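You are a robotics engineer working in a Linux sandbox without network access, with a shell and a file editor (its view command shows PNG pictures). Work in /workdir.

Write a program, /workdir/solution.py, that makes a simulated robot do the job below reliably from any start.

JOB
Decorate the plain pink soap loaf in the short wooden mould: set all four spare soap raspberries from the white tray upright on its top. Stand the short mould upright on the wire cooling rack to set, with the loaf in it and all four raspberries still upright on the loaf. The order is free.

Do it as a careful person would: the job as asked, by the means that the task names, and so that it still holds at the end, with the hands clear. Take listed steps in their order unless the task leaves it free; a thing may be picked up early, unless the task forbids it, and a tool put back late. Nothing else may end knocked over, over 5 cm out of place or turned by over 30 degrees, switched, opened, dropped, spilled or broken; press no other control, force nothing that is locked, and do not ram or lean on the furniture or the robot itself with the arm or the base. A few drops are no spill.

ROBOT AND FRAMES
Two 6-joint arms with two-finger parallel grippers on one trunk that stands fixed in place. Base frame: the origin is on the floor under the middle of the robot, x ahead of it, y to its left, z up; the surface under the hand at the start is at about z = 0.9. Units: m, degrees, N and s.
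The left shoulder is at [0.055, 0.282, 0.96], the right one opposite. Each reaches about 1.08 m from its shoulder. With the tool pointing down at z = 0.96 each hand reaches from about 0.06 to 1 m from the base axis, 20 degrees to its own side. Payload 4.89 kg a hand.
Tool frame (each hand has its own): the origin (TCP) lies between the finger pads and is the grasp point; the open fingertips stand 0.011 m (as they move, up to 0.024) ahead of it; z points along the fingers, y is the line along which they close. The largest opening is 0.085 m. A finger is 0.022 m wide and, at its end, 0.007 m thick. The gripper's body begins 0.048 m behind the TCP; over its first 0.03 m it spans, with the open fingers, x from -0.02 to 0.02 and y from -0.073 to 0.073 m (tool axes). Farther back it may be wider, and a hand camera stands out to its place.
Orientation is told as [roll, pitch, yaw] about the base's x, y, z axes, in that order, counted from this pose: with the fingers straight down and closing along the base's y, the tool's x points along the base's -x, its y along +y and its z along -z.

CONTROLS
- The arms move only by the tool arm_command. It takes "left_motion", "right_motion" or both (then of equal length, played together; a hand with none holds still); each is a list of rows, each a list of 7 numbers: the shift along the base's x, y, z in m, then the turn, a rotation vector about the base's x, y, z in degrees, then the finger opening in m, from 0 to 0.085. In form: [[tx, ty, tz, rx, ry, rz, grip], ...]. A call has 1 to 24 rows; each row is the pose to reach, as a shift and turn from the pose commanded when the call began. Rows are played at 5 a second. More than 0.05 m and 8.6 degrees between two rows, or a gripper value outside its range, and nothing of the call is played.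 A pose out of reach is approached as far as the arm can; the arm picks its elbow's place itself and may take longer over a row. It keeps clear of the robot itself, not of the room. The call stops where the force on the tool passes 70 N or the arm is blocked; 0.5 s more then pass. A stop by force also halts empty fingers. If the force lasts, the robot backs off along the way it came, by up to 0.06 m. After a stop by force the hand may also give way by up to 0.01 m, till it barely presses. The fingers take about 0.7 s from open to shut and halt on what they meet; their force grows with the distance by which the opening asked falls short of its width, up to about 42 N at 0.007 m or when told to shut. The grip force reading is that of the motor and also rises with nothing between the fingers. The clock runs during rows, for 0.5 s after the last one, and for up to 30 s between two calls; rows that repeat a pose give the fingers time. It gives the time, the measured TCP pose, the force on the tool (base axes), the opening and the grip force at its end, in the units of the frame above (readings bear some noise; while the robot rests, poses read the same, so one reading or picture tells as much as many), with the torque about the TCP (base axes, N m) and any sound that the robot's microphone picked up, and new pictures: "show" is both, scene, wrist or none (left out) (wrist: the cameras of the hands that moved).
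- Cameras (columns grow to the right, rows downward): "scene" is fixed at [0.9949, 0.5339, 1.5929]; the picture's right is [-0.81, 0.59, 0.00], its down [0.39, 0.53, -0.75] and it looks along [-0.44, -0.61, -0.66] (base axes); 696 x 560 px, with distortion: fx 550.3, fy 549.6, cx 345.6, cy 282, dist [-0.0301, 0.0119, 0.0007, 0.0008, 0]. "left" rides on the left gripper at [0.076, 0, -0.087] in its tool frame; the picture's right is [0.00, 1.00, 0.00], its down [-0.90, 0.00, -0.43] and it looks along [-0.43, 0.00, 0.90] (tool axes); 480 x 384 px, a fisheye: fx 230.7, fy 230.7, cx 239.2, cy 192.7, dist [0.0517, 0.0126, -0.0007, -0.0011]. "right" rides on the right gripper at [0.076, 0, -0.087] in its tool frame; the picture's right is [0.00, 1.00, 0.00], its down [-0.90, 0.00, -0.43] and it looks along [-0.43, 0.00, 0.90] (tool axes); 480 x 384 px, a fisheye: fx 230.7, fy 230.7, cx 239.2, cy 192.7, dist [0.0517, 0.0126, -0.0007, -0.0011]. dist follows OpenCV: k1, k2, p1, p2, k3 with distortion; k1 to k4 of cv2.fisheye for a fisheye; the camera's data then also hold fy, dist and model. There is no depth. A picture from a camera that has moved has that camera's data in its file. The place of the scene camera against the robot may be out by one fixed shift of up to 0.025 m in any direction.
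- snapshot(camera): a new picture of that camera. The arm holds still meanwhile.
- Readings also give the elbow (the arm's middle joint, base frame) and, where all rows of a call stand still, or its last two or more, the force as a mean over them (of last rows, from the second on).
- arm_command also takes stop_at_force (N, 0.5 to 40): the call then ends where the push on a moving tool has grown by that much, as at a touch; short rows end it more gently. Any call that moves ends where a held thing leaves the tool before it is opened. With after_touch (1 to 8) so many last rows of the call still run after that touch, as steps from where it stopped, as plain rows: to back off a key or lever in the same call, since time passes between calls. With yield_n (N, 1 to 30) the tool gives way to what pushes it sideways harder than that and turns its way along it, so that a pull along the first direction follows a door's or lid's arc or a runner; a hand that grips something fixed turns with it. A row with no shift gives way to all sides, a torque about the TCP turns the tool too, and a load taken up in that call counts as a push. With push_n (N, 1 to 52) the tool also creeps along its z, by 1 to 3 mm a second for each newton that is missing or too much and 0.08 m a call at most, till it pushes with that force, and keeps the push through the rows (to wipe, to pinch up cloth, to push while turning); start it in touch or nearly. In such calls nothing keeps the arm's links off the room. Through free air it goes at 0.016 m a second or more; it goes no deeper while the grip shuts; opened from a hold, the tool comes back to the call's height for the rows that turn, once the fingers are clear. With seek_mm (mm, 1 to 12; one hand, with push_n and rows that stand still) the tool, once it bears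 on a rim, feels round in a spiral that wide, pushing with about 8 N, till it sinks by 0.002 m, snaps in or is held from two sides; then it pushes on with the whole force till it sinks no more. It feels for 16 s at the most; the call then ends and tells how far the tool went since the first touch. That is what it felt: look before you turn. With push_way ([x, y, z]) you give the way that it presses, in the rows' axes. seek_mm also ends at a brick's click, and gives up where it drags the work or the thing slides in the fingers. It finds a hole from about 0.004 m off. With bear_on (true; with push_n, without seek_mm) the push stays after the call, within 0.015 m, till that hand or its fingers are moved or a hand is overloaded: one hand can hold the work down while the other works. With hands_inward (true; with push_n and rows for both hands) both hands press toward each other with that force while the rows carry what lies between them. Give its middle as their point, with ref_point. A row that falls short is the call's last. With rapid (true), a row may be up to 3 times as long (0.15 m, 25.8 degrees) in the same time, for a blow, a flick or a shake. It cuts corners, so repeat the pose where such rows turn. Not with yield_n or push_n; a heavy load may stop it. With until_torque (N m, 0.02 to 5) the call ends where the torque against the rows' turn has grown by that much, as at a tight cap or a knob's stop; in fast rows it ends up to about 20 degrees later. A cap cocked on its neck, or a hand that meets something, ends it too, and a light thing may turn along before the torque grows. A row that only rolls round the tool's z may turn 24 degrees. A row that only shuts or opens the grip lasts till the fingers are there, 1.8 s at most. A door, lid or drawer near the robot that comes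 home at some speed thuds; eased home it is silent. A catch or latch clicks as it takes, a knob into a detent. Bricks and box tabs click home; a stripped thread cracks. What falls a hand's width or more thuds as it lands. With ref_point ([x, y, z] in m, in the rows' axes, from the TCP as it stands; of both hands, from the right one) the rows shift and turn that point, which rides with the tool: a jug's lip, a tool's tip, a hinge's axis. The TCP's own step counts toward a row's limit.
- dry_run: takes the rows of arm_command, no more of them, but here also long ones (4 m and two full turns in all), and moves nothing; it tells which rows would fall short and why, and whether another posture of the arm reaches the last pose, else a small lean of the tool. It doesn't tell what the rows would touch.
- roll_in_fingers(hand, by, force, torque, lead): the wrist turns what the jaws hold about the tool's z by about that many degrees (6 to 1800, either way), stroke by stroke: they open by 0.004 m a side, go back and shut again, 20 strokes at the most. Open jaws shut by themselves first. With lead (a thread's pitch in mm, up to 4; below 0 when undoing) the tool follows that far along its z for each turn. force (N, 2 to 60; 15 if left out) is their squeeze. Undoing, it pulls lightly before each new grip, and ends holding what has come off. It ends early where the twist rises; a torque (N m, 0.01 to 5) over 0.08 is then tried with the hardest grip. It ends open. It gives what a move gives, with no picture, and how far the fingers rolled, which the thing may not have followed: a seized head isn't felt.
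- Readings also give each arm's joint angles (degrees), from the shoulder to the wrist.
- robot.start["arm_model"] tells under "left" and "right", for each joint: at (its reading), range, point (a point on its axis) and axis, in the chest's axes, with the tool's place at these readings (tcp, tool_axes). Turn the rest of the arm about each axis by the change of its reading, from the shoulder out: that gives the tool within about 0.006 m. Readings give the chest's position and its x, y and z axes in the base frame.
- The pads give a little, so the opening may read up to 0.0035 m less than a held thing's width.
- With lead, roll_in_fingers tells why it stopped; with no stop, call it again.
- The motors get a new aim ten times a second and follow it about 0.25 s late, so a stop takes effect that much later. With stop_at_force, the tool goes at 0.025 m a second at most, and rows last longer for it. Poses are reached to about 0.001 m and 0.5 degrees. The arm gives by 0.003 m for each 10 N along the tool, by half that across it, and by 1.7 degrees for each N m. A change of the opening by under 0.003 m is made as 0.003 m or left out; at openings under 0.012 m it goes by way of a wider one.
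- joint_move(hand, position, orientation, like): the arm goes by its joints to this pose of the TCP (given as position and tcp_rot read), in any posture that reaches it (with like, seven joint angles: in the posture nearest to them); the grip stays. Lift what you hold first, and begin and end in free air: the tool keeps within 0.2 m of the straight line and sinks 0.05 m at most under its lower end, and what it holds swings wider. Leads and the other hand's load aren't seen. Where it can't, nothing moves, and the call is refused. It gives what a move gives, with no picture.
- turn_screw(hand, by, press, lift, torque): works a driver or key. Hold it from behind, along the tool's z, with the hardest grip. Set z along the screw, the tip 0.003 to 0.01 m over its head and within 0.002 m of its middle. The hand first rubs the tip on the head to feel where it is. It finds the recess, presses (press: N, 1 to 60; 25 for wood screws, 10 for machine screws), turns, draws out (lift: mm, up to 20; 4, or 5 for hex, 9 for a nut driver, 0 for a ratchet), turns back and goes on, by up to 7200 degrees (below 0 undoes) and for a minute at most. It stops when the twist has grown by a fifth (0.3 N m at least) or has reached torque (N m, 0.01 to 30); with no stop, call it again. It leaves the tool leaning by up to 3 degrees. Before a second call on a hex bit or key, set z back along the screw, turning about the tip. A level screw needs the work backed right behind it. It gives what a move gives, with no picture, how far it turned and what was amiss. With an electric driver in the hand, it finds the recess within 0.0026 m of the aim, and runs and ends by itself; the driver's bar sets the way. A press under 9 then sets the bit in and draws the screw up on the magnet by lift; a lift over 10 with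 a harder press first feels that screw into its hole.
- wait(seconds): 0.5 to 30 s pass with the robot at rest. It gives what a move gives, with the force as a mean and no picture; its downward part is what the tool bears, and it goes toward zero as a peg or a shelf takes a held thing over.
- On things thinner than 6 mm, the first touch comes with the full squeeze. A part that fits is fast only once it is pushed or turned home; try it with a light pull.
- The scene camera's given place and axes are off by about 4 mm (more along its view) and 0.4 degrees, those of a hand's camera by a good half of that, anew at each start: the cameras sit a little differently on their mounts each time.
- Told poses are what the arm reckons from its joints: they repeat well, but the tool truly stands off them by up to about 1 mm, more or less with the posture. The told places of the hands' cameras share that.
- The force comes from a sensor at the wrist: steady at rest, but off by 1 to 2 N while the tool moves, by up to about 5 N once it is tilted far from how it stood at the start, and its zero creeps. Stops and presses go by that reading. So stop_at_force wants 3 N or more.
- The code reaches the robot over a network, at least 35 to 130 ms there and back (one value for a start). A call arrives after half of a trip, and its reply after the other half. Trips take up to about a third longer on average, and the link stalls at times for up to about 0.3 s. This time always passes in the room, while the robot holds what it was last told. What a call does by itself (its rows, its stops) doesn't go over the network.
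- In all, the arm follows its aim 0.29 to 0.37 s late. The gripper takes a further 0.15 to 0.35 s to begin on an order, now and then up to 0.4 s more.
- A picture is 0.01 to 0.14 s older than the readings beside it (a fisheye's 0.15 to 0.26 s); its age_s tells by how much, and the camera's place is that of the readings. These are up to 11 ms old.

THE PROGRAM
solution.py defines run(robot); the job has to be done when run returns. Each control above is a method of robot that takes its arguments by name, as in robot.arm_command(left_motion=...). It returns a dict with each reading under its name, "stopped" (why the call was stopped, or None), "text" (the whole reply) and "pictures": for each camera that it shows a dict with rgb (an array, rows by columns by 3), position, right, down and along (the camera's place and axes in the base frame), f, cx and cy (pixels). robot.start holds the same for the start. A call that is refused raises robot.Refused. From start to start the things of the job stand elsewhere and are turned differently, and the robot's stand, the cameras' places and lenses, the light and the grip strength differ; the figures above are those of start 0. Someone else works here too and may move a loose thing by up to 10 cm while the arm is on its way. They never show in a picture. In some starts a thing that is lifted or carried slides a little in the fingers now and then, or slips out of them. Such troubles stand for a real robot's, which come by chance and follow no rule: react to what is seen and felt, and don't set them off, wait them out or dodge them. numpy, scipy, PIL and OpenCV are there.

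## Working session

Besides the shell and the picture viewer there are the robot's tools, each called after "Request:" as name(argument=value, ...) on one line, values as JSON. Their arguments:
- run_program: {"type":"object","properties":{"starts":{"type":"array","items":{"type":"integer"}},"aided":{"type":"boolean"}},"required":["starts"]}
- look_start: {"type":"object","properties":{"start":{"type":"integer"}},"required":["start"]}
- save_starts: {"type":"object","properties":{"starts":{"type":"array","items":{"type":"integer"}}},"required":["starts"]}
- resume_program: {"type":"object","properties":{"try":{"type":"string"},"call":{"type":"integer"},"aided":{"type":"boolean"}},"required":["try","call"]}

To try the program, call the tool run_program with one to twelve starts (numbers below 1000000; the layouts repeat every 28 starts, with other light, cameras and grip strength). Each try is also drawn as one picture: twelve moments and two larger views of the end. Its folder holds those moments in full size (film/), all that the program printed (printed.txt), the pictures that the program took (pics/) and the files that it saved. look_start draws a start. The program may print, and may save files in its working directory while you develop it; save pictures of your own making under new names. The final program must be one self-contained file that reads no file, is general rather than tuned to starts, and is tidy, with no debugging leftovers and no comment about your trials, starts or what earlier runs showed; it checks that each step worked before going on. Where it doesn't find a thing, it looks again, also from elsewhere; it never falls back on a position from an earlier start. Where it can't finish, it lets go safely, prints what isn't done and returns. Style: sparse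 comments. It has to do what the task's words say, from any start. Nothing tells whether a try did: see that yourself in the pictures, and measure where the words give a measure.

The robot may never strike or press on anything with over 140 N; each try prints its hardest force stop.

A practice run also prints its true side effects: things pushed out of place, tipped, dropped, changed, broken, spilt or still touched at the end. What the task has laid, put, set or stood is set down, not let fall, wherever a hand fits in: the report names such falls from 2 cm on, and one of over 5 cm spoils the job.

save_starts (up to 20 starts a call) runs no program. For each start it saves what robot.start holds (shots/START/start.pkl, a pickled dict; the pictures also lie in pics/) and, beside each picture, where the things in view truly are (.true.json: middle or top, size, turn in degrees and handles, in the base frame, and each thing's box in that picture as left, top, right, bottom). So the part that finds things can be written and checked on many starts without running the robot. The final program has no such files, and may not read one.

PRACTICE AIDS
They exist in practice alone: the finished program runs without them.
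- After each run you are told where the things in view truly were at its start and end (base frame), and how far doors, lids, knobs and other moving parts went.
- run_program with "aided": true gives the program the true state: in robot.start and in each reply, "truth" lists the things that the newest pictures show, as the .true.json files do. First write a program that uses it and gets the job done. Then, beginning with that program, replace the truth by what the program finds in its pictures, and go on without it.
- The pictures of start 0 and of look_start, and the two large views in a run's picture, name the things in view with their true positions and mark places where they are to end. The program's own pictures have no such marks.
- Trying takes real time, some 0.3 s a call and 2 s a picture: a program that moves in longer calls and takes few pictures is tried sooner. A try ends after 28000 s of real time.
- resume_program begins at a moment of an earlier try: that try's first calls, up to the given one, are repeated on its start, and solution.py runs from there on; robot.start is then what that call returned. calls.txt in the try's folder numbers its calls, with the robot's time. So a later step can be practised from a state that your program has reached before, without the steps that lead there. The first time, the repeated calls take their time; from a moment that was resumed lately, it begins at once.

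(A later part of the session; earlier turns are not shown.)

```bash
cd /workdir && cat mot.py && cat job.py
```

```text
HANDS = ("left", "right")
DOWN = np.diag([-1.0, 1.0, -1.0])
CAMERA = np.array([0.076, 0.0, -0.087])
WIDE, AJAR, PINCH = 0.085, 0.028, 0.0135
TIP = 0.024
CLEAR = TABLE + 0.14


class Trouble(Exception):
    """A step did not work out."""


def turn_of(pose):
    return Rot.from_euler("ZXY", pose[3:], degrees=True)


def frame(pose):
    return turn_of(pose).as_matrix() @ DOWN


def pose_at(point, yaw=0.0, lean=0.0, roll=0.0, part=(0, 0, 0)):
    """The pose (x, y, z, yaw, roll, lean) that brings a part of the tool to a point."""
    pose = np.array([0, 0, 0, yaw, roll, lean], float)
    pose[:3] = point - frame(pose) @ part
    return pose


def raised(pose, by):
    return pose + [0, 0, by, 0, 0, 0]


def eased(count):
    t = np.arange(1, count + 1) / count
    return t * t * (3 - 2 * t)


class Arms:
    """Moves the hands to poses in the base frame and takes their pictures."""

    def __init__(self, robot):
        self.robot, self.now = robot, robot.start
        self.aim = {hand: np.zeros(6) for hand in HANDS}
        self.aim = {hand: self.pose(hand) for hand in HANDS}
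        self.grip = {hand: WIDE for hand in HANDS}
        self.white = {hand: white_of(robot.start["pictures"][hand]) for hand in HANDS}
        self.mount = {hand: np.zeros(6) for hand in HANDS}

    def pose(self, hand):
        angles = Rot.from_euler("xyz", self.now[hand + "_tcp_rot"], degrees=True).as_euler("ZXY", degrees=True)
        angles[0] = self.aim[hand][3] + wrap(angles[0] - self.aim[hand][3], 360)
        return np.r_[self.now[hand + "_position"], angles]

    def force(self, hand):
        return np.array(self.now[hand + "_force"], float)

    def view(self, hand, reply):
        return View(reply["pictures"][hand], self.white[hand], self.mount[hand])

    def look(self, hand="left"):
        return self.view(hand, self.robot.snapshot(camera=hand))

    def rows(self, hand, poses):
        base = self.aim[hand]
        return [np.r_[pose[:3] - base[:3], (turn_of(pose) * turn_of(base).inv()).as_rotvec(degrees=True),
                      self.grip[hand]].tolist() for pose in poses]

    def reaches(self, hand, *poses):
        stops = [self.aim[hand], *poses]
        path = [a + (b - a) * t for a, b in zip(stops, stops[1:]) for t in (0.25, 0.5, 0.75, 1)]
        reply = self.robot.dry_run(**{hand + "_motion": self.rows(hand, path)})
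        return "row " not in str(reply.get(hand + " hand would fall short", ""))

    def play(self, paths, pressing=False, **options):
        """Plays lists of poses and tells why it stopped early, if it did."""
        for first in range(0, len(next(iter(paths.values()))), 24):
            parts = {hand: path[first:first + 24] for hand, path in paths.items()}
            self.now = self.robot.arm_command(
                **{hand + "_motion": self.rows(hand, part) for hand, part in parts.items()}, **options)
            stopped = self.now["stopped"]
            for hand, part in parts.items():
                if not stopped:
                    self.aim[hand] = part[-1]
                if stopped or not pressing:
                    self.aim[hand] = self.pose(hand)
            if stopped:
                return stopped
        return None

    def move(self, step=0.04, turn=6.5, pressing=False, guard=None, **goals):
        count = 1
        for hand, goal in goals.items():
            change = goal - self.aim[hand]
            count = max(count, 1.5 * np.linalg.norm(change[:3]) / step, 1.5 * np.linalg.norm(change[3:]) / turn)
        shares = np.r_[eased(int(np.ceil(count))), 1]
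        paths = {hand: [self.aim[hand] + (goal - self.aim[hand]) * s for s in shares] for hand, goal in goals.items()}
        stopped = self.play(paths, pressing, **({"stop_at_force": guard} if guard else {}))
        if stopped:
            raise Trouble(f"a move stopped: {stopped}")
        for hand, goal in goals.items():
            miss = self.pose(hand) - goal
            if not pressing and (np.linalg.norm(miss[:3]) > 0.008 or np.abs(miss[3:]).max() > 4):
                raise Trouble(f"the {hand} hand fell short of its goal")

    def travel(self, **goals):
        """Goes up, across and down."""
        for poses in (self.aim, goals):
            high = {hand: raised(poses[hand], max(CLEAR - poses[hand][2], 0)) for hand in goals}
            if any(np.abs(high[hand] - self.aim[hand]).max() > 0.004 for hand in goals):
                self.move(**high)
        if any(goal[2] < CLEAR - 0.004 for goal in goals.values()):
            self.move(step=0.025, **goals)

    def fingers(self, width, hand="left"):
        self.grip[hand] = width
        self.play({hand: [self.aim[hand]] * 4})
        return self.now[hand + "_grip_width"]

    def touch(self, goal, step):
        """Creeps toward a pose with the left hand; True if it met something on the way."""
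        start = self.aim["left"]
        count = int(np.linalg.norm((goal - start)[:3]) / step) + 1
        return bool(self.play({"left": [start + (goal - start) * k / count for k in range(1, count + 1)]},
                              stop_at_force=3.5))

    def holding(self):
        return self.grip["left"] == PINCH and self.now["left_grip_width"] > PINCH + 0.0015


SIDES = {"left": 1, "right": -1}
LOOKOUTS = [((0.72, 0.17), (0.45, -0.17)), ((0.62, 0.35), (0.5, -0.4)), ((0.68, 0.0), (0.35, -0.3))]
SEARCH = [(0.5, 0.05), (0.4, -0.15), (0.35, 0.15), (0.65, 0.2), (0.62, -0.08), (0.45, 0.35), (0.4, -0.3)]
RIGHT_REST = pose_at([0.38, -0.62, 1.25], yaw=-60, lean=15)
LEFT_REST = pose_at([0.45, 0.3, 1.2])
EYE = CLEAR - CAMERA[2]
SQUEEZE = 24.0


def camera_over(xy, z, yaw=0.0):
    return pose_at(lift(xy, z), yaw, part=CAMERA)


def beside(mould, hand, gap, back=0.0, rise=0.0):
    """The pose in which both open fingertips of a hand stand a gap away from a long side of the mould."""
    side = SIDES[hand]
    xy = mould.world([-back, side * (MOULD[1] / 2 + 0.0156 + gap)])
    return pose_at(lift(xy, mould.z + 0.043 + rise), mould.yaw + 90 * side, lean=45, roll=-10 * side * (back > 0))


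def finger_points(width):
    pads = [(x, s * y, z) for x in np.linspace(-0.011, 0.011, 5) for y in (width / 2, width / 2 + 0.008)
            for z in (TIP, TIP - 0.006, TIP - 0.014) for s in (-1, 1)]
    links = [(x, y, z) for x in (-0.02, 0.02) for y in np.linspace(-0.06, 0.06, 7) for z in (-0.022, -0.045)]
    housing = [(x, y, -0.075) for x in (-0.05, 0.1) for y in (-0.03, 0.03)]
    return np.array(pads + links + housing)


def tips_down(pose, floor):
    """Slides a pose along the fingers till their lowest corner is at the given height."""
    tool = frame(pose)
    lowest = pose[2] + tool[2, 2] * TIP - 0.011 * abs(tool[2, 0])
    return pose + np.r_[tool[:, 2] * (floor - lowest) / tool[2, 2], 0, 0, 0]


class Job:
    def __init__(self, robot):
        self.arms = Arms(robot)
        self.rack = find_rack([self.arms.view("right", robot.start)])
        self.mould = self.tray = self.load = None
        self.surveyed = self.calibrated = False
        self.placed, self.lost = 0, []

    # Finding things

    def survey(self):
        arms, rack, mould = self.arms, None, None
        for left, right in LOOKOUTS:
            guess = rack or self.rack
            right = camera_over(guess.xy, TABLE + 0.44, wrap(guess.yaw - 55, 180) - 35) if guess else pose_at([*right, 1.28])
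            arms.travel(left=pose_at([*left, 1.2], lean=-20), right=right)
            views = [arms.look(hand) for hand in HANDS]
            self.rack = rack = find_rack(views[1:]) or rack or find_rack(views)
            mould = max(filter(None, [*map(find_mould, views), mould]), key=lambda m: m.seen, default=None)
            if rack and mould and rack.seen > 0.7:
                break
        if not (rack and mould):
            raise Trouble(f"the {'short mould' if rack else 'cooling rack'} is not in sight")
        self.note_mould(mould)
        self.surveyed = True

    def note_mould(self, mould):
        mould.z = RACK_TOP if self.rack.outside(mould.xy) < 0 else TABLE
        self.mould = mould

    def mould_on_rack(self):
        return bool(self.mould and self.rack) and self.rack.outside(self.mould.outline()).max() < -0.013

    def floor_at(self, view, ray):
        for box, floor in ((self.mould, self.mould.z + LOAF_HEIGHT), (self.tray, TRAY_FLOOR), (self.rack, RACK_TOP)):
            if box and box.outside(view.meet(ray, floor + BERRY_WAIST)) < 0:
                return floor
        return TABLE

    def examine(self, top, floor, wanted, thorough):
        """The raspberries in a view from above; if thorough, they are also seen from two sides."""
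        groups = [[spot] for spot in find_berries(top, self.floor_at) if wanted(spot)]
        if not (groups and thorough):
            return [fit_berry(group) for group in groups]
        middle = np.mean([group[0].point[:2] for group in groups], 0)
        for heading in (45, 135):
            pose = camera_over(middle + 0.9 * (EYE - floor) * axes(heading)[0], EYE, heading - 90)
            if not self.arms.reaches("left", pose):
                continue
            self.arms.travel(left=pose)
            spots = find_berries(self.arms.look(), lambda view, ray: floor)
            for group in groups:
                group += nearest(spots, group[0].point, 0.014)
        if not self.calibrated and not self.lost:
            self.arms.mount["left"], self.calibrated = calibrate(groups), True
            top.remount(self.arms.mount["left"])
        self.confirmed = [len(group) > 1 for group in groups]
        return [fit_berry(group) for group in groups]

    def read_loaf(self):
        for height in (EYE, EYE + 0.15, EYE, EYE):
            self.arms.travel(left=camera_over(self.mould.xy, height, self.mould.yaw + 90), right=RIGHT_REST)
            view = self.arms.look()
            mould = find_mould(view)
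            if mould:
                shift = np.linalg.norm(mould.xy - self.mould.xy)
                self.surveyed &= bool(shift < 0.015)
                self.note_mould(mould)
                if shift < 0.015 and height == EYE:
                    break
        else:
            self.surveyed = False
            raise Trouble("the mould is not where it was")
        loaf = mould.z + LOAF_HEIGHT

        def on_loaf(spot):
            return spot.floor == loaf

        berries = self.examine(view, loaf, on_loaf, False)
        if len(berries) >= 4 or any(berry.tilt != UPRIGHT for berry in berries):
            berries = self.examine(view, loaf, on_loaf, True)
        return berries

    def read_tray(self):
        guesses = [self.tray] if self.tray else []
        for guess in itertools.chain(guesses, self.tray_guesses()):
            self.arms.travel(left=camera_over(guess.xy, EYE, wrap(guess.yaw + 45, 180) + 45))
            view = self.arms.look()
            tray = find_tray(view)
            if tray:
                self.tray = tray
                berries = self.examine(view, TRAY_FLOOR, lambda spot: spot.floor == TRAY_FLOOR,
                                       bool(self.lost) or not self.calibrated)
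                self.tray = find_tray(view) or tray
                return berries
        return []

    def loose_spots(self, places):
        """Looks over places from high up and gives what could be raspberries off the loaf."""
        for xy in places:
            pose = camera_over(xy, EYE + 0.08, 45)
            if self.arms.reaches("left", pose):
                self.arms.travel(left=pose)
                view = self.arms.look()
                spots = [spot for spot in find_berries(view, self.floor_at) if spot.floor <= RACK_TOP and spot.alone]
                yield sorted(spots, key=lambda spot: np.linalg.norm(spot.point[:2] - xy))

    def tray_guesses(self):
        for spots in self.loose_spots([(0.62, 0.12), *SEARCH]):
            points = np.array([spot.point[:2] for spot in spots]).reshape(-1, 2)
            if len(points):
                near = np.linalg.norm(points[:, None] - points, axis=-1) < 0.17
                group = points[near[near.sum(1).argmax()]]
                yield Box((group.min(0) + group.max(0)) / 2, 0, TRAY)

    def find_stray(self):
        for spots in self.loose_spots(self.lost[::-1][:3] + SEARCH):
            for spot in spots[:3]:
                pose = camera_over(spot.point, EYE, 45)
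                if self.arms.reaches("left", pose):
                    self.arms.travel(left=pose)
                    berries = self.examine(self.arms.look(), spot.floor, lambda other: other.floor <= RACK_TOP
                                           and np.linalg.norm((other.point - spot.point)[:2]) < 0.05, True)
                    if berries and all(self.confirmed):
                        return berries
        return []

    # The mould: too wide for one gripper, so it is carried between both hands

    def come_beside(self, hands, back):
        """Brings the hands down next to the mould and checks on the way that it is still there."""
        arms = self.arms
        for hand in hands:
            arms.grip[hand] = WIDE
        arms.travel(**{hand: beside(self.mould, hand, 0.03, back, 0.11) for hand in hands})
        for rise in (0.045, 0.0, None):
            mould = find_mould(arms.look())
            if not mould or np.linalg.norm(mould.xy - self.mould.xy) > 0.015 or abs(mould.yaw - self.mould.yaw) > 5:
                raise Trouble("the mould has moved")
            self.note_mould(mould)
            if rise is not None:
                arms.move(guard=10, **{hand: beside(mould, hand, 0.03, back, rise) for hand in hands})

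    def leave_mould(self, hands):
        arms = self.arms
        self.load = None
        arms.move(step=0.015, **{hand: arms.aim[hand] + np.r_[0.035 * axes(arms.aim[hand][3])[0], 0, 0, 0, 0] for hand in hands})
        arms.move(**{hand: raised(arms.aim[hand], 0.11) for hand in hands})

    def plan_hold(self):
        """How far the mould has to be slid toward the right hand, and where along it both can hold it."""
        for slide, back in sorted(itertools.product((0, 0.05, 0.1, 0.15, 0.2), (0.012, 0.03)), key=lambda c: c[0] + 4 * c[1]):
            mould = Box(self.mould.world([0, -slide]), self.mould.yaw, MOULD, self.mould.z)
            if all(self.arms.reaches(hand, beside(mould, hand, 0.03, back, 0.11), beside(mould, hand, -0.02, back) + [0.008, 0, 0, 0, 0, 0],
                                     beside(mould, hand, -0.02, back, 0.045) + [0.008, 0, 0, 0, 0, 0]) for hand in ("right", "left")):
                return slide, back
        raise Trouble("the mould is out of reach")

    def strain(self):
        """The squeeze on the mould and the weight that the hands bear."""
        left, right = (self.arms.force(hand) - self.load[hand] for hand in HANDS)
        return (left - right)[:2] @ axes(self.arms.aim["left"][3])[0] / 2, -(left + right)[2]

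    def move_mould(self):
        arms = self.arms
        self.surveyed = False
        slide, back = self.plan_hold()
        if slide:
            self.come_beside(["left"], 0)
            arms.move(step=0.012, guard=20, left=beside(self.mould, "left", -slide - 0.002))
            self.leave_mould(["left"])
            self.mould.xy = self.mould.world([0, -slide])
        self.come_beside(HANDS, back)
        start, gap = self.mould, -0.004
        self.load = {hand: arms.force(hand) for hand in HANDS}
        while True:
            arms.move(step=0.008, pressing=True, **{hand: beside(start, hand, gap, back) for hand in HANDS})
            missing = SQUEEZE - self.strain()[0]
            if missing < 3:
                break
            gap -= min(missing / 2500, 0.005)
            if gap < -0.025:
                raise Trouble("the hands did not meet the mould")

        high = RACK_TOP + 0.027
        yaw = start.yaw + wrap(self.rack.yaw - start.yaw, 90)
        corner = [0.75 * self.rack.xy[0] + 0.25 * start.xy[0], start.xy[1]]
        stops = np.array([[*start.xy, start.yaw, start.z], [*start.xy, start.yaw, high], [*corner, start.yaw, high],
                          [*self.rack.xy, yaw, high], [*self.rack.xy, yaw, RACK_TOP + 0.007]])
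        for a, b in zip(stops, stops[1:]):
            count = int(max(np.linalg.norm((b - a)[[0, 1, 3]]) / 0.012, abs(b - a)[2] / 1.5)) + 4
            boxes = [Box(s[:2], s[2], MOULD, s[3]) for s in a + (b - a) * eased(count)[:, None]]
            stopped = arms.play({hand: [beside(box, hand, gap, back) for box in boxes + boxes[-1:]] for hand in HANDS}, True)
            squeeze, weight = self.strain()
            if stopped or squeeze < 10 or weight < 4:
                raise Trouble("the hold on the mould is not sound")
        self.set_mould_down()

    def set_mould_down(self):
        arms = self.arms
        while self.strain()[1] > 1.5 and arms.aim["left"][2] > TABLE + 0.036:
            arms.move(pressing=True, **{hand: raised(arms.aim[hand], -0.003) for hand in HANDS})
        self.leave_mould(HANDS)

    # The raspberries

    def room(self, points, berry, others):
        """The horizontal distance from each point to the nearest thing that stands as high as it."""
        mould, tray = self.mould, self.tray
        walls = mould.outside(points)
        things = [(mould.z + MOULD_HEIGHT, -walls - WALL if berry.floor > RACK_TOP else walls)]
        if tray:
            walls = tray.outside(points)
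            things.append((TRAY_RIM, -walls if berry.floor == TRAY_FLOOR else walls - TRAY_WALL))
        if berry.floor == TABLE:
            things.append((RACK_TOP, self.rack.outside(points) - 0.004))
        things += [(other.floor + 0.019, np.linalg.norm(points[..., :2] - other.xy, axis=-1) - 0.01)
                   for other in others if other is not berry]
        return np.min([np.where(points[..., 2] < top + 0.0015, gap, 1.0) for top, gap in things], 0)

    def grasps(self, berry, others):
        """Poses with the pads on the raspberry's widest ring, best first, each with the room it leaves."""
        if berry.tilt == UPRIGHT:
            turns = [(wrap((self.tray or self.rack).yaw + yaw, 180), 0) for yaw in range(0, 180, 15)]
        else:
            headings = range(0, 360, 30) if berry.tilt == ON_TIP else berry.heading + np.array([0, -12, 12])
            turns = [(wrap(heading + flip + 40, 360) - 40, lean) for heading in headings for flip, lean in ((180, -25), (180, 0), (0, 0))]
        ring, fingers, found = berry.point - 0.006 * berry.axis, finger_points(AJAR), []
        for (yaw, lean), x, y in itertools.product(turns, (0, -0.002, 0.002, -0.004, 0.004, -0.006, 0.006), (0, -0.0025, 0.0025)):
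            if lean and x:
                continue
            pose = tips_down(pose_at(ring, yaw, lean, part=(x - 0.002 * bool(lean), y, TIP)), berry.floor)
            room = self.room(pose[:3] + fingers @ frame(pose).T, berry, others).min()
            skew = abs(wrap(yaw - berry.heading, 180)) if berry.tilt % 180 else 0
            merit = min(room, 0.005) - 0.3 * abs(x) - 0.5 * abs(y) - 1e-4 * skew - 2e-6 * abs(yaw - 30) + 0.003 * bool(lean)
            found.append((room < 0.0015, -merit, room, pose))
        return [(room, pose) for *_, room, pose in sorted(found, key=lambda grasp: grasp[:2])]

    def hover(self, berry, pose, width):
        """Comes over a raspberry and corrects the pose by a last look."""
        arms = self.arms
        arms.grip["left"] = width
        above = raised(pose, 0.04 - (pose[2] - tips_down(pose, berry.floor)[2]))
        arms.travel(left=above)
        spots = nearest(find_berries(arms.look(), lambda view, ray: berry.floor), berry.point, 0.006 if berry.tilt else 0.004)
        if spots and berry.tilt == UPRIGHT:
            return pose + np.r_[spots[0].point[:2] - berry.xy, 0, 0, 0, 0]
        if not spots and not pose[5]:
            raise Trouble("the raspberry has moved")
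        return pose

    def come_down(self, pose, beyond):
        """Lowers the left hand till it touches, and gives the height of that over the pose."""
        for _ in range(2):
            touched = (self.arms.aim["left"][2] > pose[2] + 0.007 and self.arms.touch(raised(pose, 0.005), 0.003)
                       or self.arms.touch(raised(pose, -beyond), 0.0005))
            height = self.arms.aim["left"][2] - pose[2]
            if not touched or height < 0.002:
                break
        return height

    def nudge(self, berry, others):
        """Slides a hemmed-in raspberry into the open, between loose fingertips that stay above the rim."""
        cage, plans = 0.022, []
        for heading, length in itertools.product(range(0, 360, 15), (0.012, 0.02, 0.03)):
            steps = np.linspace(0, length, 5)[:, None] * np.r_[axes(heading)[0], 0]
            pose = tips_down(pose_at(berry.point, wrap(heading + 90, 180)), berry.floor + 0.01)
            fingers = self.room(pose[:3] + finger_points(cage) @ frame(pose).T + steps[:, None], berry, others).min()
            track = self.room(lift(berry.point + steps, berry.floor), berry, others)
            if fingers > 0.001 and track.min() > min(track[0], BERRY_RADIUS) - 0.0005:
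                plans.append((min(track[-1], 0.03) - 0.1 * length, pose, steps[-1] * (1 + 0.003 / length)))
        if not plans:
            return False
        _, pose, shift = max(plans, key=lambda plan: plan[0])
        pose = self.hover(berry, pose, cage)
        if self.arms.touch(pose, 0.002) or self.arms.touch(pose + np.r_[shift, 0, 0, 0], 0.002):
            raise Trouble("the fingers met something beside the raspberry")
        self.arms.move(step=0.01, left=raised(self.arms.aim["left"], 0.025))
        return True

    def pick(self, berry, pose):
        """Takes a raspberry and gives its middle in the tool's axes."""
        arms = self.arms
        pose = self.hover(berry, pose, AJAR)
        height = self.come_down(pose, 0.002)
        if height > 0.004:
            raise Trouble("the fingers met something beside the raspberry")
        arms.move(left=raised(pose, max(height + 0.0008, 0)))
        arms.fingers(PINCH)
        held = (berry.point - arms.aim["left"][:3]) @ frame(arms.aim["left"]) * [1, 0, 1]
        if not arms.holding():
            raise Trouble("the fingers missed the raspberry")
        arms.move(step=0.012, left=raised(arms.aim["left"], 0.03))
        return held

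    def carry(self, pose):
        """Carries a raspberry low to a place just over the pose, rising only where the mould is near."""
        arms = self.arms
        start, goal = arms.aim["left"], raised(pose, 0.03)
        line = start + (goal - start) * np.linspace(0, 1, 30)[:, None]
        near = np.flatnonzero(self.mould.outside(line) < 0.075)
        low, high = RACK_TOP + TIP + 0.028, self.mould.z + LOAF_HEIGHT + TIP + 0.03
        legs = [(line[0], low), (line[-1], low)]
        if len(near):
            first, last = line[near[0]], line[near[-1]]
            legs = [(line[0], low), (first, low)] * bool(near[0]) + [(first, high), (last, high)]
            legs += [(last, low), (line[-1], low)] * bool(near[-1] < len(line) - 1)
        for stop in [np.r_[point[:2], z, point[3:]] for point, z in legs] + [goal]:
            if not arms.holding():
                raise Trouble("the raspberry slipped out")
            if np.abs(stop - arms.aim["left"]).max() > 0.003:
                arms.move(step=0.025, left=stop)

    def put(self, pose):
        if self.come_down(pose, 0.005) > 0.01:
            raise Trouble("the raspberry met something on the way down")
        self.let_go()

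    def let_go(self):
        self.arms.fingers(AJAR + 0.002)
        self.arms.move(step=0.012, left=raised(self.arms.aim["left"], 0.03))

    def place(self, held, present):
        for _ in range(3):
            mould, plans = self.mould, []
            slots = [(x, 0) for x in (-0.057, 0.057, -0.019, 0.019)]
            for slot in slots + list(itertools.product(np.arange(-0.06, 0.061, 0.01), (0, -0.013, 0.013))):
                berry = Berry(mould.world(slot), mould.z + LOAF_HEIGHT)
                pose = pose_at(berry.point, mould.yaw, part=held)
                points = np.vstack([pose[:3] + finger_points(AJAR) @ frame(pose).T, berry.point + lift(0.01 * fan(12), 0)])
                plans.append((min(self.room(points, berry, present).min(), 0.008), pose))
            pose = max(plans, key=lambda plan: plan[0])[1]
            self.carry(pose)
            if mould_is_there(self.arms.look(), mould):
                return self.put(pose)
            present = self.read_loaf()
        raise Trouble("the mould keeps moving")

    def free_place(self):
        """A bare piece of the table, on the left hand's side, where the hand can lean over."""
        for xy in ((0.45, 0.22), (0.55, 0.35), (0.7, 0.2)):
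            self.arms.travel(left=camera_over(xy, EYE + 0.12, 45))
            cells = grid(xy, 0.25, 0.005)
            free = (bare_table(self.arms.look(), cells) > 0.06) & (cells[..., 1] > self.mould.xy[1] + 0.2)
            for box in filter(None, (self.rack, self.tray)):
                free &= box.outside(cells) > 0.06
            if free.any():
                return cells[free][np.linalg.norm(cells[free] - xy, axis=1).argmin()]
        raise Trouble("there is no free place to set the raspberry upright")

    def turn_up(self, berry, pose):
        """Turns a tipped raspberry toward upright as far as one grasp allows and sets it on the table."""
        xy = self.free_place()
        yaw, lean = pose[3], pose[5]
        forward = berry.tilt == ON_TIP or abs(wrap(yaw - berry.heading, 360)) > 90
        turns = [berry.tilt - rest for rest in (30, ON_SIDE, ON_SHOULDER)]
        turn = max([t for t in turns if forward and 0 <= t <= 50 - lean], default=0)
        held = self.pick(berry, pose)
        goal = pose_at(lift(xy, TABLE + 0.0095), 90 if forward else -90, lean + turn, part=held)
        goal[2] = max(goal[2], TABLE - TIP * frame(goal)[2, 2] + 0.011 * abs(frame(goal)[2, 0]))
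        self.carry(np.r_[goal[:5], 0] + [0, 0, 0.015, 0, 0, 0])
        self.arms.move(step=0.02, turn=5, left=raised(goal, 0.025))
        self.lost.append(xy)
        self.put(goal)

    def sits_well(self, berry):
        return berry.tilt == UPRIGHT and (np.abs(self.mould.local(berry.xy)) < [0.075, 0.029]).all()

    def step(self):
        """Does the next thing that is needed; True once the job is seen to be done."""
        if not self.surveyed:
            self.survey()
        if not self.mould_on_rack():
            self.move_mould()
            return False
        present = self.read_loaf()
        if not self.surveyed:
            return False
        self.placed = sum(map(self.sits_well, present))
        if self.placed >= 4:
            return True
        berries = [berry for berry in present if not self.sits_well(berry)] or self.read_tray() or self.find_stray()
        if not berries:
            raise Trouble("a raspberry is not in sight")
        others = berries + present
        options = [(berry, self.grasps(berry, others)) for berry in berries]
        options.sort(key=lambda option: (option[1][0][0] < 0.0015, option[0].tilt, -option[1][0][0]))
        berry, grasps = options[0]
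        if grasps[0][0] < 0.0015 and any(self.nudge(other, others) for other, _ in options):
            return False
        pose = next((pose for _, pose in grasps[:40] if self.arms.reaches("left", raised(pose, 0.12), pose)), None)
        if pose is None:
            raise Trouble("a raspberry is out of reach")
        if berry.tilt == UPRIGHT:
            self.place(self.pick(berry, pose), [other for other in present if other is not berry])
        else:
            self.turn_up(berry, pose)
        return False

    def recover(self):
        """Sets down whatever is held and lifts the hands clear."""
        arms = self.arms
        if self.load:
            self.set_mould_down()
        elif arms.grip["left"] == PINCH:
            self.lost.append(arms.aim["left"][:2])
            if arms.holding():
                arms.touch(raised(arms.aim["left"], TABLE + TIP - 0.004 - arms.aim["left"][2]), 0.002)
            self.let_go()
        arms.travel(**{hand: raised(pose, max(CLEAR - pose[2], 0)) for hand, pose in arms.aim.items()})


def nearest(spots, point, within):
    spots = sorted(spots, key=lambda spot: np.linalg.norm((spot.point - point)[:2]))
    return [spot for spot in spots[:1] if np.linalg.norm((spot.point - point)[:2]) < within]


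def run(robot):
    job, done, troubles = Job(robot), False, 0
    for _ in range(45):
        try:
            done = job.step()
        except (Trouble, robot.Refused) as trouble:
            print("Trouble:", trouble)
            troubles += 1
            with contextlib.suppress(Trouble, robot.Refused):
                job.recover()
        if done or troubles >= 14:
            break
    with contextlib.suppress(Trouble, robot.Refused):
        job.arms.travel(left=LEFT_REST, right=RIGHT_REST)
    if done:
        print("Done: the mould stands on the rack with four raspberries upright on the loaf.")
    else:
        print(f"Not done: the mould is {'' if job.mould_on_rack() else 'not '}on the rack, "
              f"and {4 - job.placed} of the four raspberries are not upright on the loaf.")
```

```bash
cd /workdir && cat per.py
```

```text
import contextlib
import itertools

import cv2
import numpy as np
from scipy.optimize import least_squares
from scipy.spatial.transform import Rotation as Rot

TABLE = 0.9
RACK, RACK_TOP = np.array([0.40, 0.26]), TABLE + 0.018
MOULD, MOULD_HEIGHT, WALL = np.array([0.20, 0.10]), 0.062, 0.009
LOAF, LOAF_HEIGHT = np.array([0.179, 0.080]), 0.056
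TRAY, TRAY_FLOOR, TRAY_RIM = np.array([0.162, 0.122]), TABLE + 0.002, TABLE + 0.010
TRAY_WALL = 0.002
BERRY_RADIUS, BERRY_WAIST, BERRY_MIDDLE = 0.0095, 0.0055, 0.0085
BERRY_SHAPE = np.array([[0.3, 2, 5, 8, 11, 14, 16, 16.7], [8.3, 9.4, 9.6, 9.1, 8, 5.9, 3, 0]]) / 1000
UPRIGHT, ON_SIDE, ON_SHOULDER, ON_TIP = 0, 105, 133, 180


def axes(yaw):
    c, s = np.cos(np.radians(yaw)), np.sin(np.radians(yaw))
    return np.array([[c, s], [-s, c]])


def wrap(angle, period):
    return (angle + period / 2) % period - period / 2


def lift(xy, z):
    xy = np.asarray(xy, float)
    return np.concatenate([xy[..., :2], np.full(xy.shape[:-1] + (1,), z)], -1)


def grid(centre, half, step):
    g = np.arange(-half, half + step / 2, step)
    return np.stack(np.meshgrid(g, g, indexing="ij"), -1) + np.asarray(centre)[:2]


class Box:
    """A rectangle on the table: middle, yaw of its long side, size and the height it stands on."""

    def __init__(self, xy, yaw, size, z=TABLE):
        self.xy, self.yaw, self.size, self.z = np.array(xy[:2], float), yaw, size, z

    def local(self, points):
        return (np.asarray(points)[..., :2] - self.xy) @ axes(self.yaw).T

    def world(self, points):
        return np.asarray(points) @ axes(self.yaw) + self.xy

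    def outside(self, points):
        return (np.abs(self.local(points)) - self.size / 2).max(-1)

    def outline(self, grow=0.0, n=12):
        t, one = np.linspace(-1, 1, n, endpoint=False), np.ones(n)
        unit = np.vstack([np.c_[t, -one], np.c_[one, t], np.c_[-t, one], np.c_[-one, -t]])
        return self.world(unit * (self.size / 2 + grow))


class View:
    """A hand camera's picture with its geometry and colour measures."""

    def __init__(self, picture, white, mount=np.zeros(6)):
        self.picture = picture
        self.focal = np.array([picture["f"], picture["fy"]])
        self.centre = np.array([picture["cx"], picture["cy"]])
        self.remount(mount)
        rgb = cv2.GaussianBlur(picture["rgb"].astype(np.float32), (0, 0), 0.7) / np.float32(white) + 6
        self.red = np.log(rgb[..., 0] / rgb[..., 1])
        self.yellow = np.log(rgb[..., 1] / rgb[..., 2])
        self.light = np.log(rgb.mean(2))
        v, u = np.indices(self.red.shape)
        low = v > self.centre[1] + 0.03 * self.focal[1]
        dark = self.light < np.percentile(self.light[~low], 75) - 1.0
        fingers = cv2.dilate((low & dark & (self.red < 0.3)).astype(np.uint8), np.ones((11, 11))) > 0
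        self.valid = ~fingers & (np.hypot(u - self.centre[0], v - self.centre[1]) < 1.1 * self.focal[0])
        self.valid[:2] = self.valid[:, :2] = self.valid[:, -2:] = self.valid[int(self.centre[1] + 0.4 * self.focal[1]):] = False

    def remount(self, mount):
        told = np.array([self.picture[k] for k in ("right", "down", "along")], float)
        self.origin = np.array(self.picture["position"], float) + mount[:3] @ told
        self.axes = Rot.from_rotvec(mount[3:]).as_matrix() @ told

    def bend(self, angle):
        return 1 + np.polyval([*self.picture["dist"][::-1], 0], angle ** 2)

    def project(self, points):
        q = (np.asarray(points, float) - self.origin) @ self.axes.T
        radius = np.hypot(q[..., 0], q[..., 1]) + 1e-12
        angle = np.minimum(np.arctan2(radius, q[..., 2]), 1.6)
        return q[..., :2] * (angle * self.bend(angle) / radius)[..., None] * self.focal + self.centre

    def rays(self, pixels):
        m = (np.asarray(pixels, float) - self.centre) / self.focal
        angle = radius = np.linalg.norm(m, axis=-1) + 1e-12
        for _ in range(10):
            angle = radius / self.bend(angle)
        return np.concatenate([m * (np.sin(angle) / radius)[..., None], np.cos(angle)[..., None]], -1) @ self.axes

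    def meet(self, rays, z):
        return self.origin + rays * ((z - self.origin[2]) / np.minimum(rays[..., 2], -0.02))[..., None]

    def sample(self, image, points):
        pixels = self.project(points).astype(np.float32)
        flat = pixels.reshape(-1, pixels.shape[-2], 2)
        return cv2.remap(image.astype(np.float32), flat, None, cv2.INTER_LINEAR).reshape(pixels.shape[:-1])

    def sees(self, points):
        return self.sample(self.valid, points) > 0.99

    def blobs(self, mask, least):
        found, _ = cv2.findContours((mask & self.valid).astype(np.uint8), cv2.RETR_EXTERNAL, cv2.CHAIN_APPROX_NONE)
        inner = cv2.erode(self.valid.astype(np.uint8), np.ones((3, 3))) > 0
        return [(c[:, 0], inner[c[:, 0, 1], c[:, 0, 0]]) for c in found if cv2.contourArea(c) >= least]


def white_of(picture):
    rgb = cv2.blur(picture["rgb"].astype(np.float32), (5, 5))[10:200:3, 40:-40:3].reshape(-1, 3) + 1
    rgb = rgb[rgb.mean(1) >= np.percentile(rgb.mean(1), 60)]
    return np.median(rgb / rgb.mean(1)[:, None], 0)


def find_mould(view):
    """Fits the pink loaf's outline, as far as the mould's rim leaves it in sight."""
    best = None
    for contour, free in view.blobs((view.red - view.yellow > 0.09) & (view.red > 0.12), 250):
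        rays = view.rays(contour)
        middle, sides, yaw = cv2.minAreaRect(view.meet(rays, TABLE + LOAF_HEIGHT)[:, :2].astype(np.float32))
        if free.mean() < 0.6 or not (0.1 < max(sides) < 0.27 and 0.05 < min(sides) < 0.13):
            continue
        rays = rays[free]

        def misfit(p):
            loaf = Box(p[:2], p[3], LOAF).outside(view.meet(rays, p[2] + LOAF_HEIGHT))
            rim = Box(p[:2], p[3], MOULD - 2 * WALL).outside(view.meet(rays, p[2] + MOULD_HEIGHT))
            return np.r_[np.maximum(loaf, rim) + p[4], 0.05 * (p[2] - TABLE), p[4] - 0.001]

        guess = [*middle, TABLE, yaw + 90 * (sides[1] > sides[0]), 0.001]
        fit = least_squares(misfit, guess, loss="soft_l1", f_scale=0.001, x_scale=[1, 1, 1, 500, 1])
        mould = Box(fit.x[:2], wrap(fit.x[3], 180), MOULD, fit.x[2])
        rim = lift(mould.outline(-WALL / 2), mould.z + MOULD_HEIGHT)
        mould.seen = view.sees(rim).mean()
        wood = (view.sample(view.yellow, rim) > 0.25)[view.sees(rim)].sum() / len(rim)
        error = np.percentile(np.abs(fit.fun), 70)
        if wood > max(0.45, 0.75 * mould.seen) and error < 0.003 and abs(mould.z - TABLE) < 0.04:
            if best is None or mould.seen > best.seen:
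                best = mould
    return best


def best_box(score, cells, size, band, yaws):
    """Places a rectangle on a map of cell scores; band(image, width, height) rates it at every place."""
    step, middle = cells[1, 0, 0] - cells[0, 0, 0], (len(cells) - 1) / 2
    best = None
    for yaw in yaws:
        turn = axes(yaw).T[::-1, ::-1]
        warp = np.c_[turn, middle - turn @ [middle, middle]]
        turned = cv2.warpAffine(score.astype(np.float32), warp, score.shape,
                                flags=cv2.INTER_LINEAR | cv2.WARP_INVERSE_MAP, borderMode=cv2.BORDER_REPLICATE)
        rating = band(turned, size / step)
        at = np.unravel_index(rating.argmax(), rating.shape)
        if best is None or rating[at] > best[0]:
            best = rating[at], (np.array(at) - middle) * step @ axes(yaw) + cells.mean((0, 1)), yaw
    return Box(best[1], wrap(best[2], 180), size), best[0]


def block(image, size):
    rows, columns = np.round(np.asarray(size) / 2).astype(int) * 2 + 1
    return cv2.boxFilter(image, -1, (int(columns), int(rows)), normalize=False, borderType=cv2.BORDER_CONSTANT)


def find_rack(views):
    """Looks for a rack-sized patch of fine grey lines."""
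    cells = grid((0.5, -0.05), 0.6, 0.004)
    points, votes, count = lift(cells, RACK_TOP), 0, 0
    for view in views:
        lines = np.abs(cv2.GaussianBlur(view.light, (0, 0), 0.6) - cv2.GaussianBlur(view.light, (0, 0), 1.8))
        tint = cv2.blur(np.abs(view.red) + np.abs(view.yellow), (3, 3)) > 0.25
        near = np.linalg.norm(points - view.origin, axis=-1) < 1.8 * (view.origin[2] - RACK_TOP)
        seen = view.sees(points) & near & (view.sample(cv2.dilate(tint.astype(np.uint8), np.ones((5, 5))), points) == 0)
        energy = cv2.morphologyEx(cv2.blur(view.sample(lines, points), (3, 3)), cv2.MORPH_OPEN, np.ones((9, 9)))
        votes, count = votes + seen * np.clip(2 * np.log((energy + 1e-5) / 0.009), -1, 1), count + seen
    score = votes / np.maximum(count, 1)

    def rate(image, size):
        return cv2.GaussianBlur(2 * block(image, size + 2) - block(image, size + 12), (0, 0), 1.5)

    rack, _ = best_box(score, cells, RACK, rate, np.arange(0, 180, 4))
    rack, _ = best_box(score, cells, RACK, rate, rack.yaw + np.arange(-3, 3.1, 0.5))
    inside = (rack.outside(cells) < -0.01) & (count > 0)
    rack.seen = np.any([view.sees(lift(rack.outline(0.01), RACK_TOP)) for view in views], 0).mean()
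    rack.z = RACK_TOP
    return rack if inside.sum() * 0.004 ** 2 > 0.3 * RACK.prod() and score[inside].mean() > 0.7 else None


def across(ray):
    side = np.cross(ray, [0.6, 0.8, 0.05])
    side /= np.linalg.norm(side)
    return np.array([side, np.cross(ray, side)])


def fan(n):
    angle = np.arange(n) * 2 * np.pi / n
    return np.c_[np.cos(angle), np.sin(angle)]


class Spot:
    """A raspberry in one picture: its outline, and its middle if it rests at the given height."""

    def __init__(self, view, pixel, edge, floor):
        self.view, self.pixel, self.edge, self.floor = view, pixel, edge, floor

    @property
    def point(self):
        return self.view.meet(self.view.rays(self.pixel), self.floor + BERRY_WAIST)


def trace(view, pixel, floor):
    radii, ways = np.arange(0, 0.0166, 0.0005), fan(32)
    for _ in range(2):
        ray = view.rays(pixel)
        middle, plane = view.meet(ray, floor + BERRY_WAIST), across(ray)
        points = middle + (ways @ plane)[:, None] * radii[:, None]
        red = view.sample(view.red, points)
        inner, outer = np.median(red[:, :12]), np.median(red[:, -4:])
        above = red - (outer + 0.35 * (inner - outer))
        last = len(radii) - 1 - np.argmax(above[:, ::-1] > 0, 1)
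        good = np.flatnonzero((last > 8) & (last < len(radii) - 5) & view.sees(points)[:, :26].all(1))
        if len(good) < 16 or inner < 0.6 or inner - outer < 0.3:
            return None
        a, b = above[good, last[good]], above[good, last[good] + 1]
        edge = ways[good] * (radii[last[good]] + 0.0005 * a / (a - b))[:, None]
        circle = least_squares(lambda p: np.linalg.norm(edge - p[:2], axis=1) - p[2], [0, 0, BERRY_RADIUS],
                               loss="soft_l1", f_scale=0.0005)
        pixel = view.project(middle + circle.x[:2] @ plane)
    spot = Spot(view, pixel, view.project(middle + edge @ plane), floor)
    around = middle + lift(0.026 * ways, 0)
    spot.alone = (view.sample(np.abs(view.red) + np.abs(view.yellow), around) < 0.2).mean() > 0.4
    spot.radius = circle.x[2]
    return spot if 0.8 < spot.radius / BERRY_RADIUS < 1.25 else None


def find_berries(view, floor_at):
    mask = cv2.morphologyEx(((view.red > 0.56) & (view.yellow < 0.25) & view.valid).astype(np.uint8), cv2.MORPH_CLOSE, np.ones((3, 3)))
    depth = cv2.GaussianBlur(cv2.distanceTransform(mask, cv2.DIST_L2, 5), (0, 0), 0.8)
    peaks = np.argwhere((depth >= cv2.dilate(depth, np.ones((5, 5)))) & (depth > 1.8))
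    spots = []
    for v, u in sorted(peaks, key=lambda p: -depth[tuple(p)]):
        ray = view.rays([u, v])
        if ray[2] > -0.25:
            continue
        floor = floor_at(view, ray)
        point = view.meet(ray, floor + BERRY_WAIST)
        size = depth[v, u] / view.focal[0] * np.linalg.norm(point - view.origin) / BERRY_RADIUS
        spot = trace(view, np.array([u, v], float), floor) if 0.45 < size < 1.4 else None
        if spot and all(np.linalg.norm(spot.point - other.point) > 0.01 for other in spots):
            spots.append(spot)
    return spots


def calibrate(groups):
    """Finds how the camera sits on its mount from things of known height seen in several pictures."""
    def misfit(mount):
        gaps = [mount / np.repeat([0.003, 0.006], 3)]
        for group in groups:
            for spot in group:
                spot.view.remount(mount)
            points = np.array([spot.point[:2] for spot in group])
            gaps.append((points - points.mean(0)).ravel() / 0.0004)
        return np.concatenate(gaps)

    fit = least_squares(misfit, np.zeros(6), loss="soft_l1", x_scale=0.003)
    misfit(fit.x)
    return fit.x


def find_tray(view):
    """From above the tray its shaded inner walls end in a bright rim on all four sides."""
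    step = 0.001
    cells = grid(view.origin, 0.17, step)
    points = lift(cells, TRAY_RIM)
    plain = view.sample(cv2.dilate(np.abs(view.red) + np.abs(view.yellow), np.ones((3, 3))), points) < 0.2
    light = np.where(view.sees(points) & plain, view.sample(view.light, points), np.nan)
    outward = np.sign(np.arange(len(cells)) - len(cells) // 2)[:, None]

    def sides(image, size):
        rise = np.tanh(np.nan_to_num(np.gradient(image, axis=0)) * outward / 0.04).astype(np.float32)
        lines, half = block(rise, (0, size[1])) / size[1], int(round(size[0] / 2))
        return np.roll(lines, half, 0), np.roll(lines, -half, 0)

    def rate(image, size):
        four = np.array([*sides(image, size), *(side.T for side in sides(image.T, size[::-1]))])
        return (four.sum(0) + 2 * four.min(0)) / 6

    inner = TRAY - 2 * TRAY_WALL
    tray, _ = best_box(light, cells, inner, rate, np.arange(0, 180, 2))
    tray, rating = best_box(light, cells, inner, rate, tray.yaw + np.arange(-1.5, 1.6, 0.25))
    tray.rating = rating
    return tray if rating > 0.45 else None


class Berry:
    """A raspberry's middle, the height it rests on, its tilt and where its tip points."""

    def __init__(self, xy, floor, tilt=UPRIGHT, heading=0.0):
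        self.point, self.floor, self.tilt, self.heading = lift(xy, floor + BERRY_MIDDLE), floor, tilt, heading
        self.xy = self.point[:2]
        self.axis = np.r_[np.sin(np.radians(tilt)) * axes(heading)[0], np.cos(np.radians(tilt))]


def fit_berry(spots, costs=None):
    """Matches the raspberry's shape, in each way that it can rest, to its outlines."""
    heights, radii = BERRY_SHAPE
    ways, start, floor = fan(48), spots[0].point, spots[0].floor
    sights = []
    for spot in spots:
        ray, rays = spot.view.rays(spot.pixel), spot.view.rays(spot.edge)
        sights.append((spot.view.origin, ray, rays / (rays @ ray)[:, None], ways @ across(ray)))

    def misfit(p, tilt):
        berry = Berry(p[:2], floor + p[2], tilt, p[3])
        gaps = [[1.5 * p[2]]]
        for origin, ray, rays, normals in sights:
            edge = origin + rays * ((berry.point - origin) @ ray) - berry.point
            along = (normals @ berry.axis)[:, None]
            reach = (along * (heights - BERRY_MIDDLE) + np.sqrt(1 - along ** 2) * radii).max(1)
            gap = (edge @ normals.T - reach).max(1)
            gaps.append(gap - 0.7 * gap.mean())
        return np.concatenate(gaps) * 1000

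    fits = []
    for tilt in (UPRIGHT, ON_SIDE, ON_SHOULDER, ON_TIP) if len(spots) > 1 else (UPRIGHT, ON_SIDE):
        for heading in range(0, 360, 90) if tilt % 180 else [0]:
            fit = least_squares(misfit, [*start[:2], 0, heading], args=(tilt,), loss="soft_l1", f_scale=0.6,
                                x_scale=[1e-3, 1e-3, 1e-3, 20], max_nfev=15, ftol=1e-3)
            fits.append((fit.cost / len(spots), Berry(fit.x[:2], floor, tilt, fit.x[3] * bool(tilt % 180))))
    if costs is not None: costs += [min([f[0] for f in fits if f[1].tilt == t] or [99]) for t in (0, 105, 133, 180)]
    return min(fits, key=lambda fit: fit[0] * (0.75 if fit[1].tilt == UPRIGHT else 1))[1]


def mould_is_there(view, mould):
    rim = lift(mould.outline(-WALL / 2), mould.z + MOULD_HEIGHT)
    loaf = lift(mould.outline(-0.025), mould.z + LOAF_HEIGHT)
    wood = view.sample(view.yellow, rim)[view.sees(rim)] > 0.25
    pink = view.sample(view.red - view.yellow, loaf)[view.sees(loaf)] > 0.07
    return min(len(wood), len(pink)) > 8 and wood.mean() > 0.7 and pink.mean() > 0.9


def bare_table(view, cells):
    """For each cell, how far the plain table top extends around it."""
    points = lift(cells, TABLE)
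    light = cv2.GaussianBlur(view.light, (0, 0), 1.2)
    lines = cv2.morphologyEx(light, cv2.MORPH_GRADIENT, np.ones((3, 3)))
    plain = (lines < 0.07) & (np.abs(view.red) + np.abs(view.yellow) < 0.2) & (light > np.percentile(light, 75) - 0.6)
    free = np.pad((view.sample(plain, points) > 0.9) & view.sees(points), 1).astype(np.uint8)
    return cv2.distanceTransform(free, cv2.DIST_L2, 5)[1:-1, 1:-1] * (cells[1, 0, 0] - cells[0, 0, 0])
```

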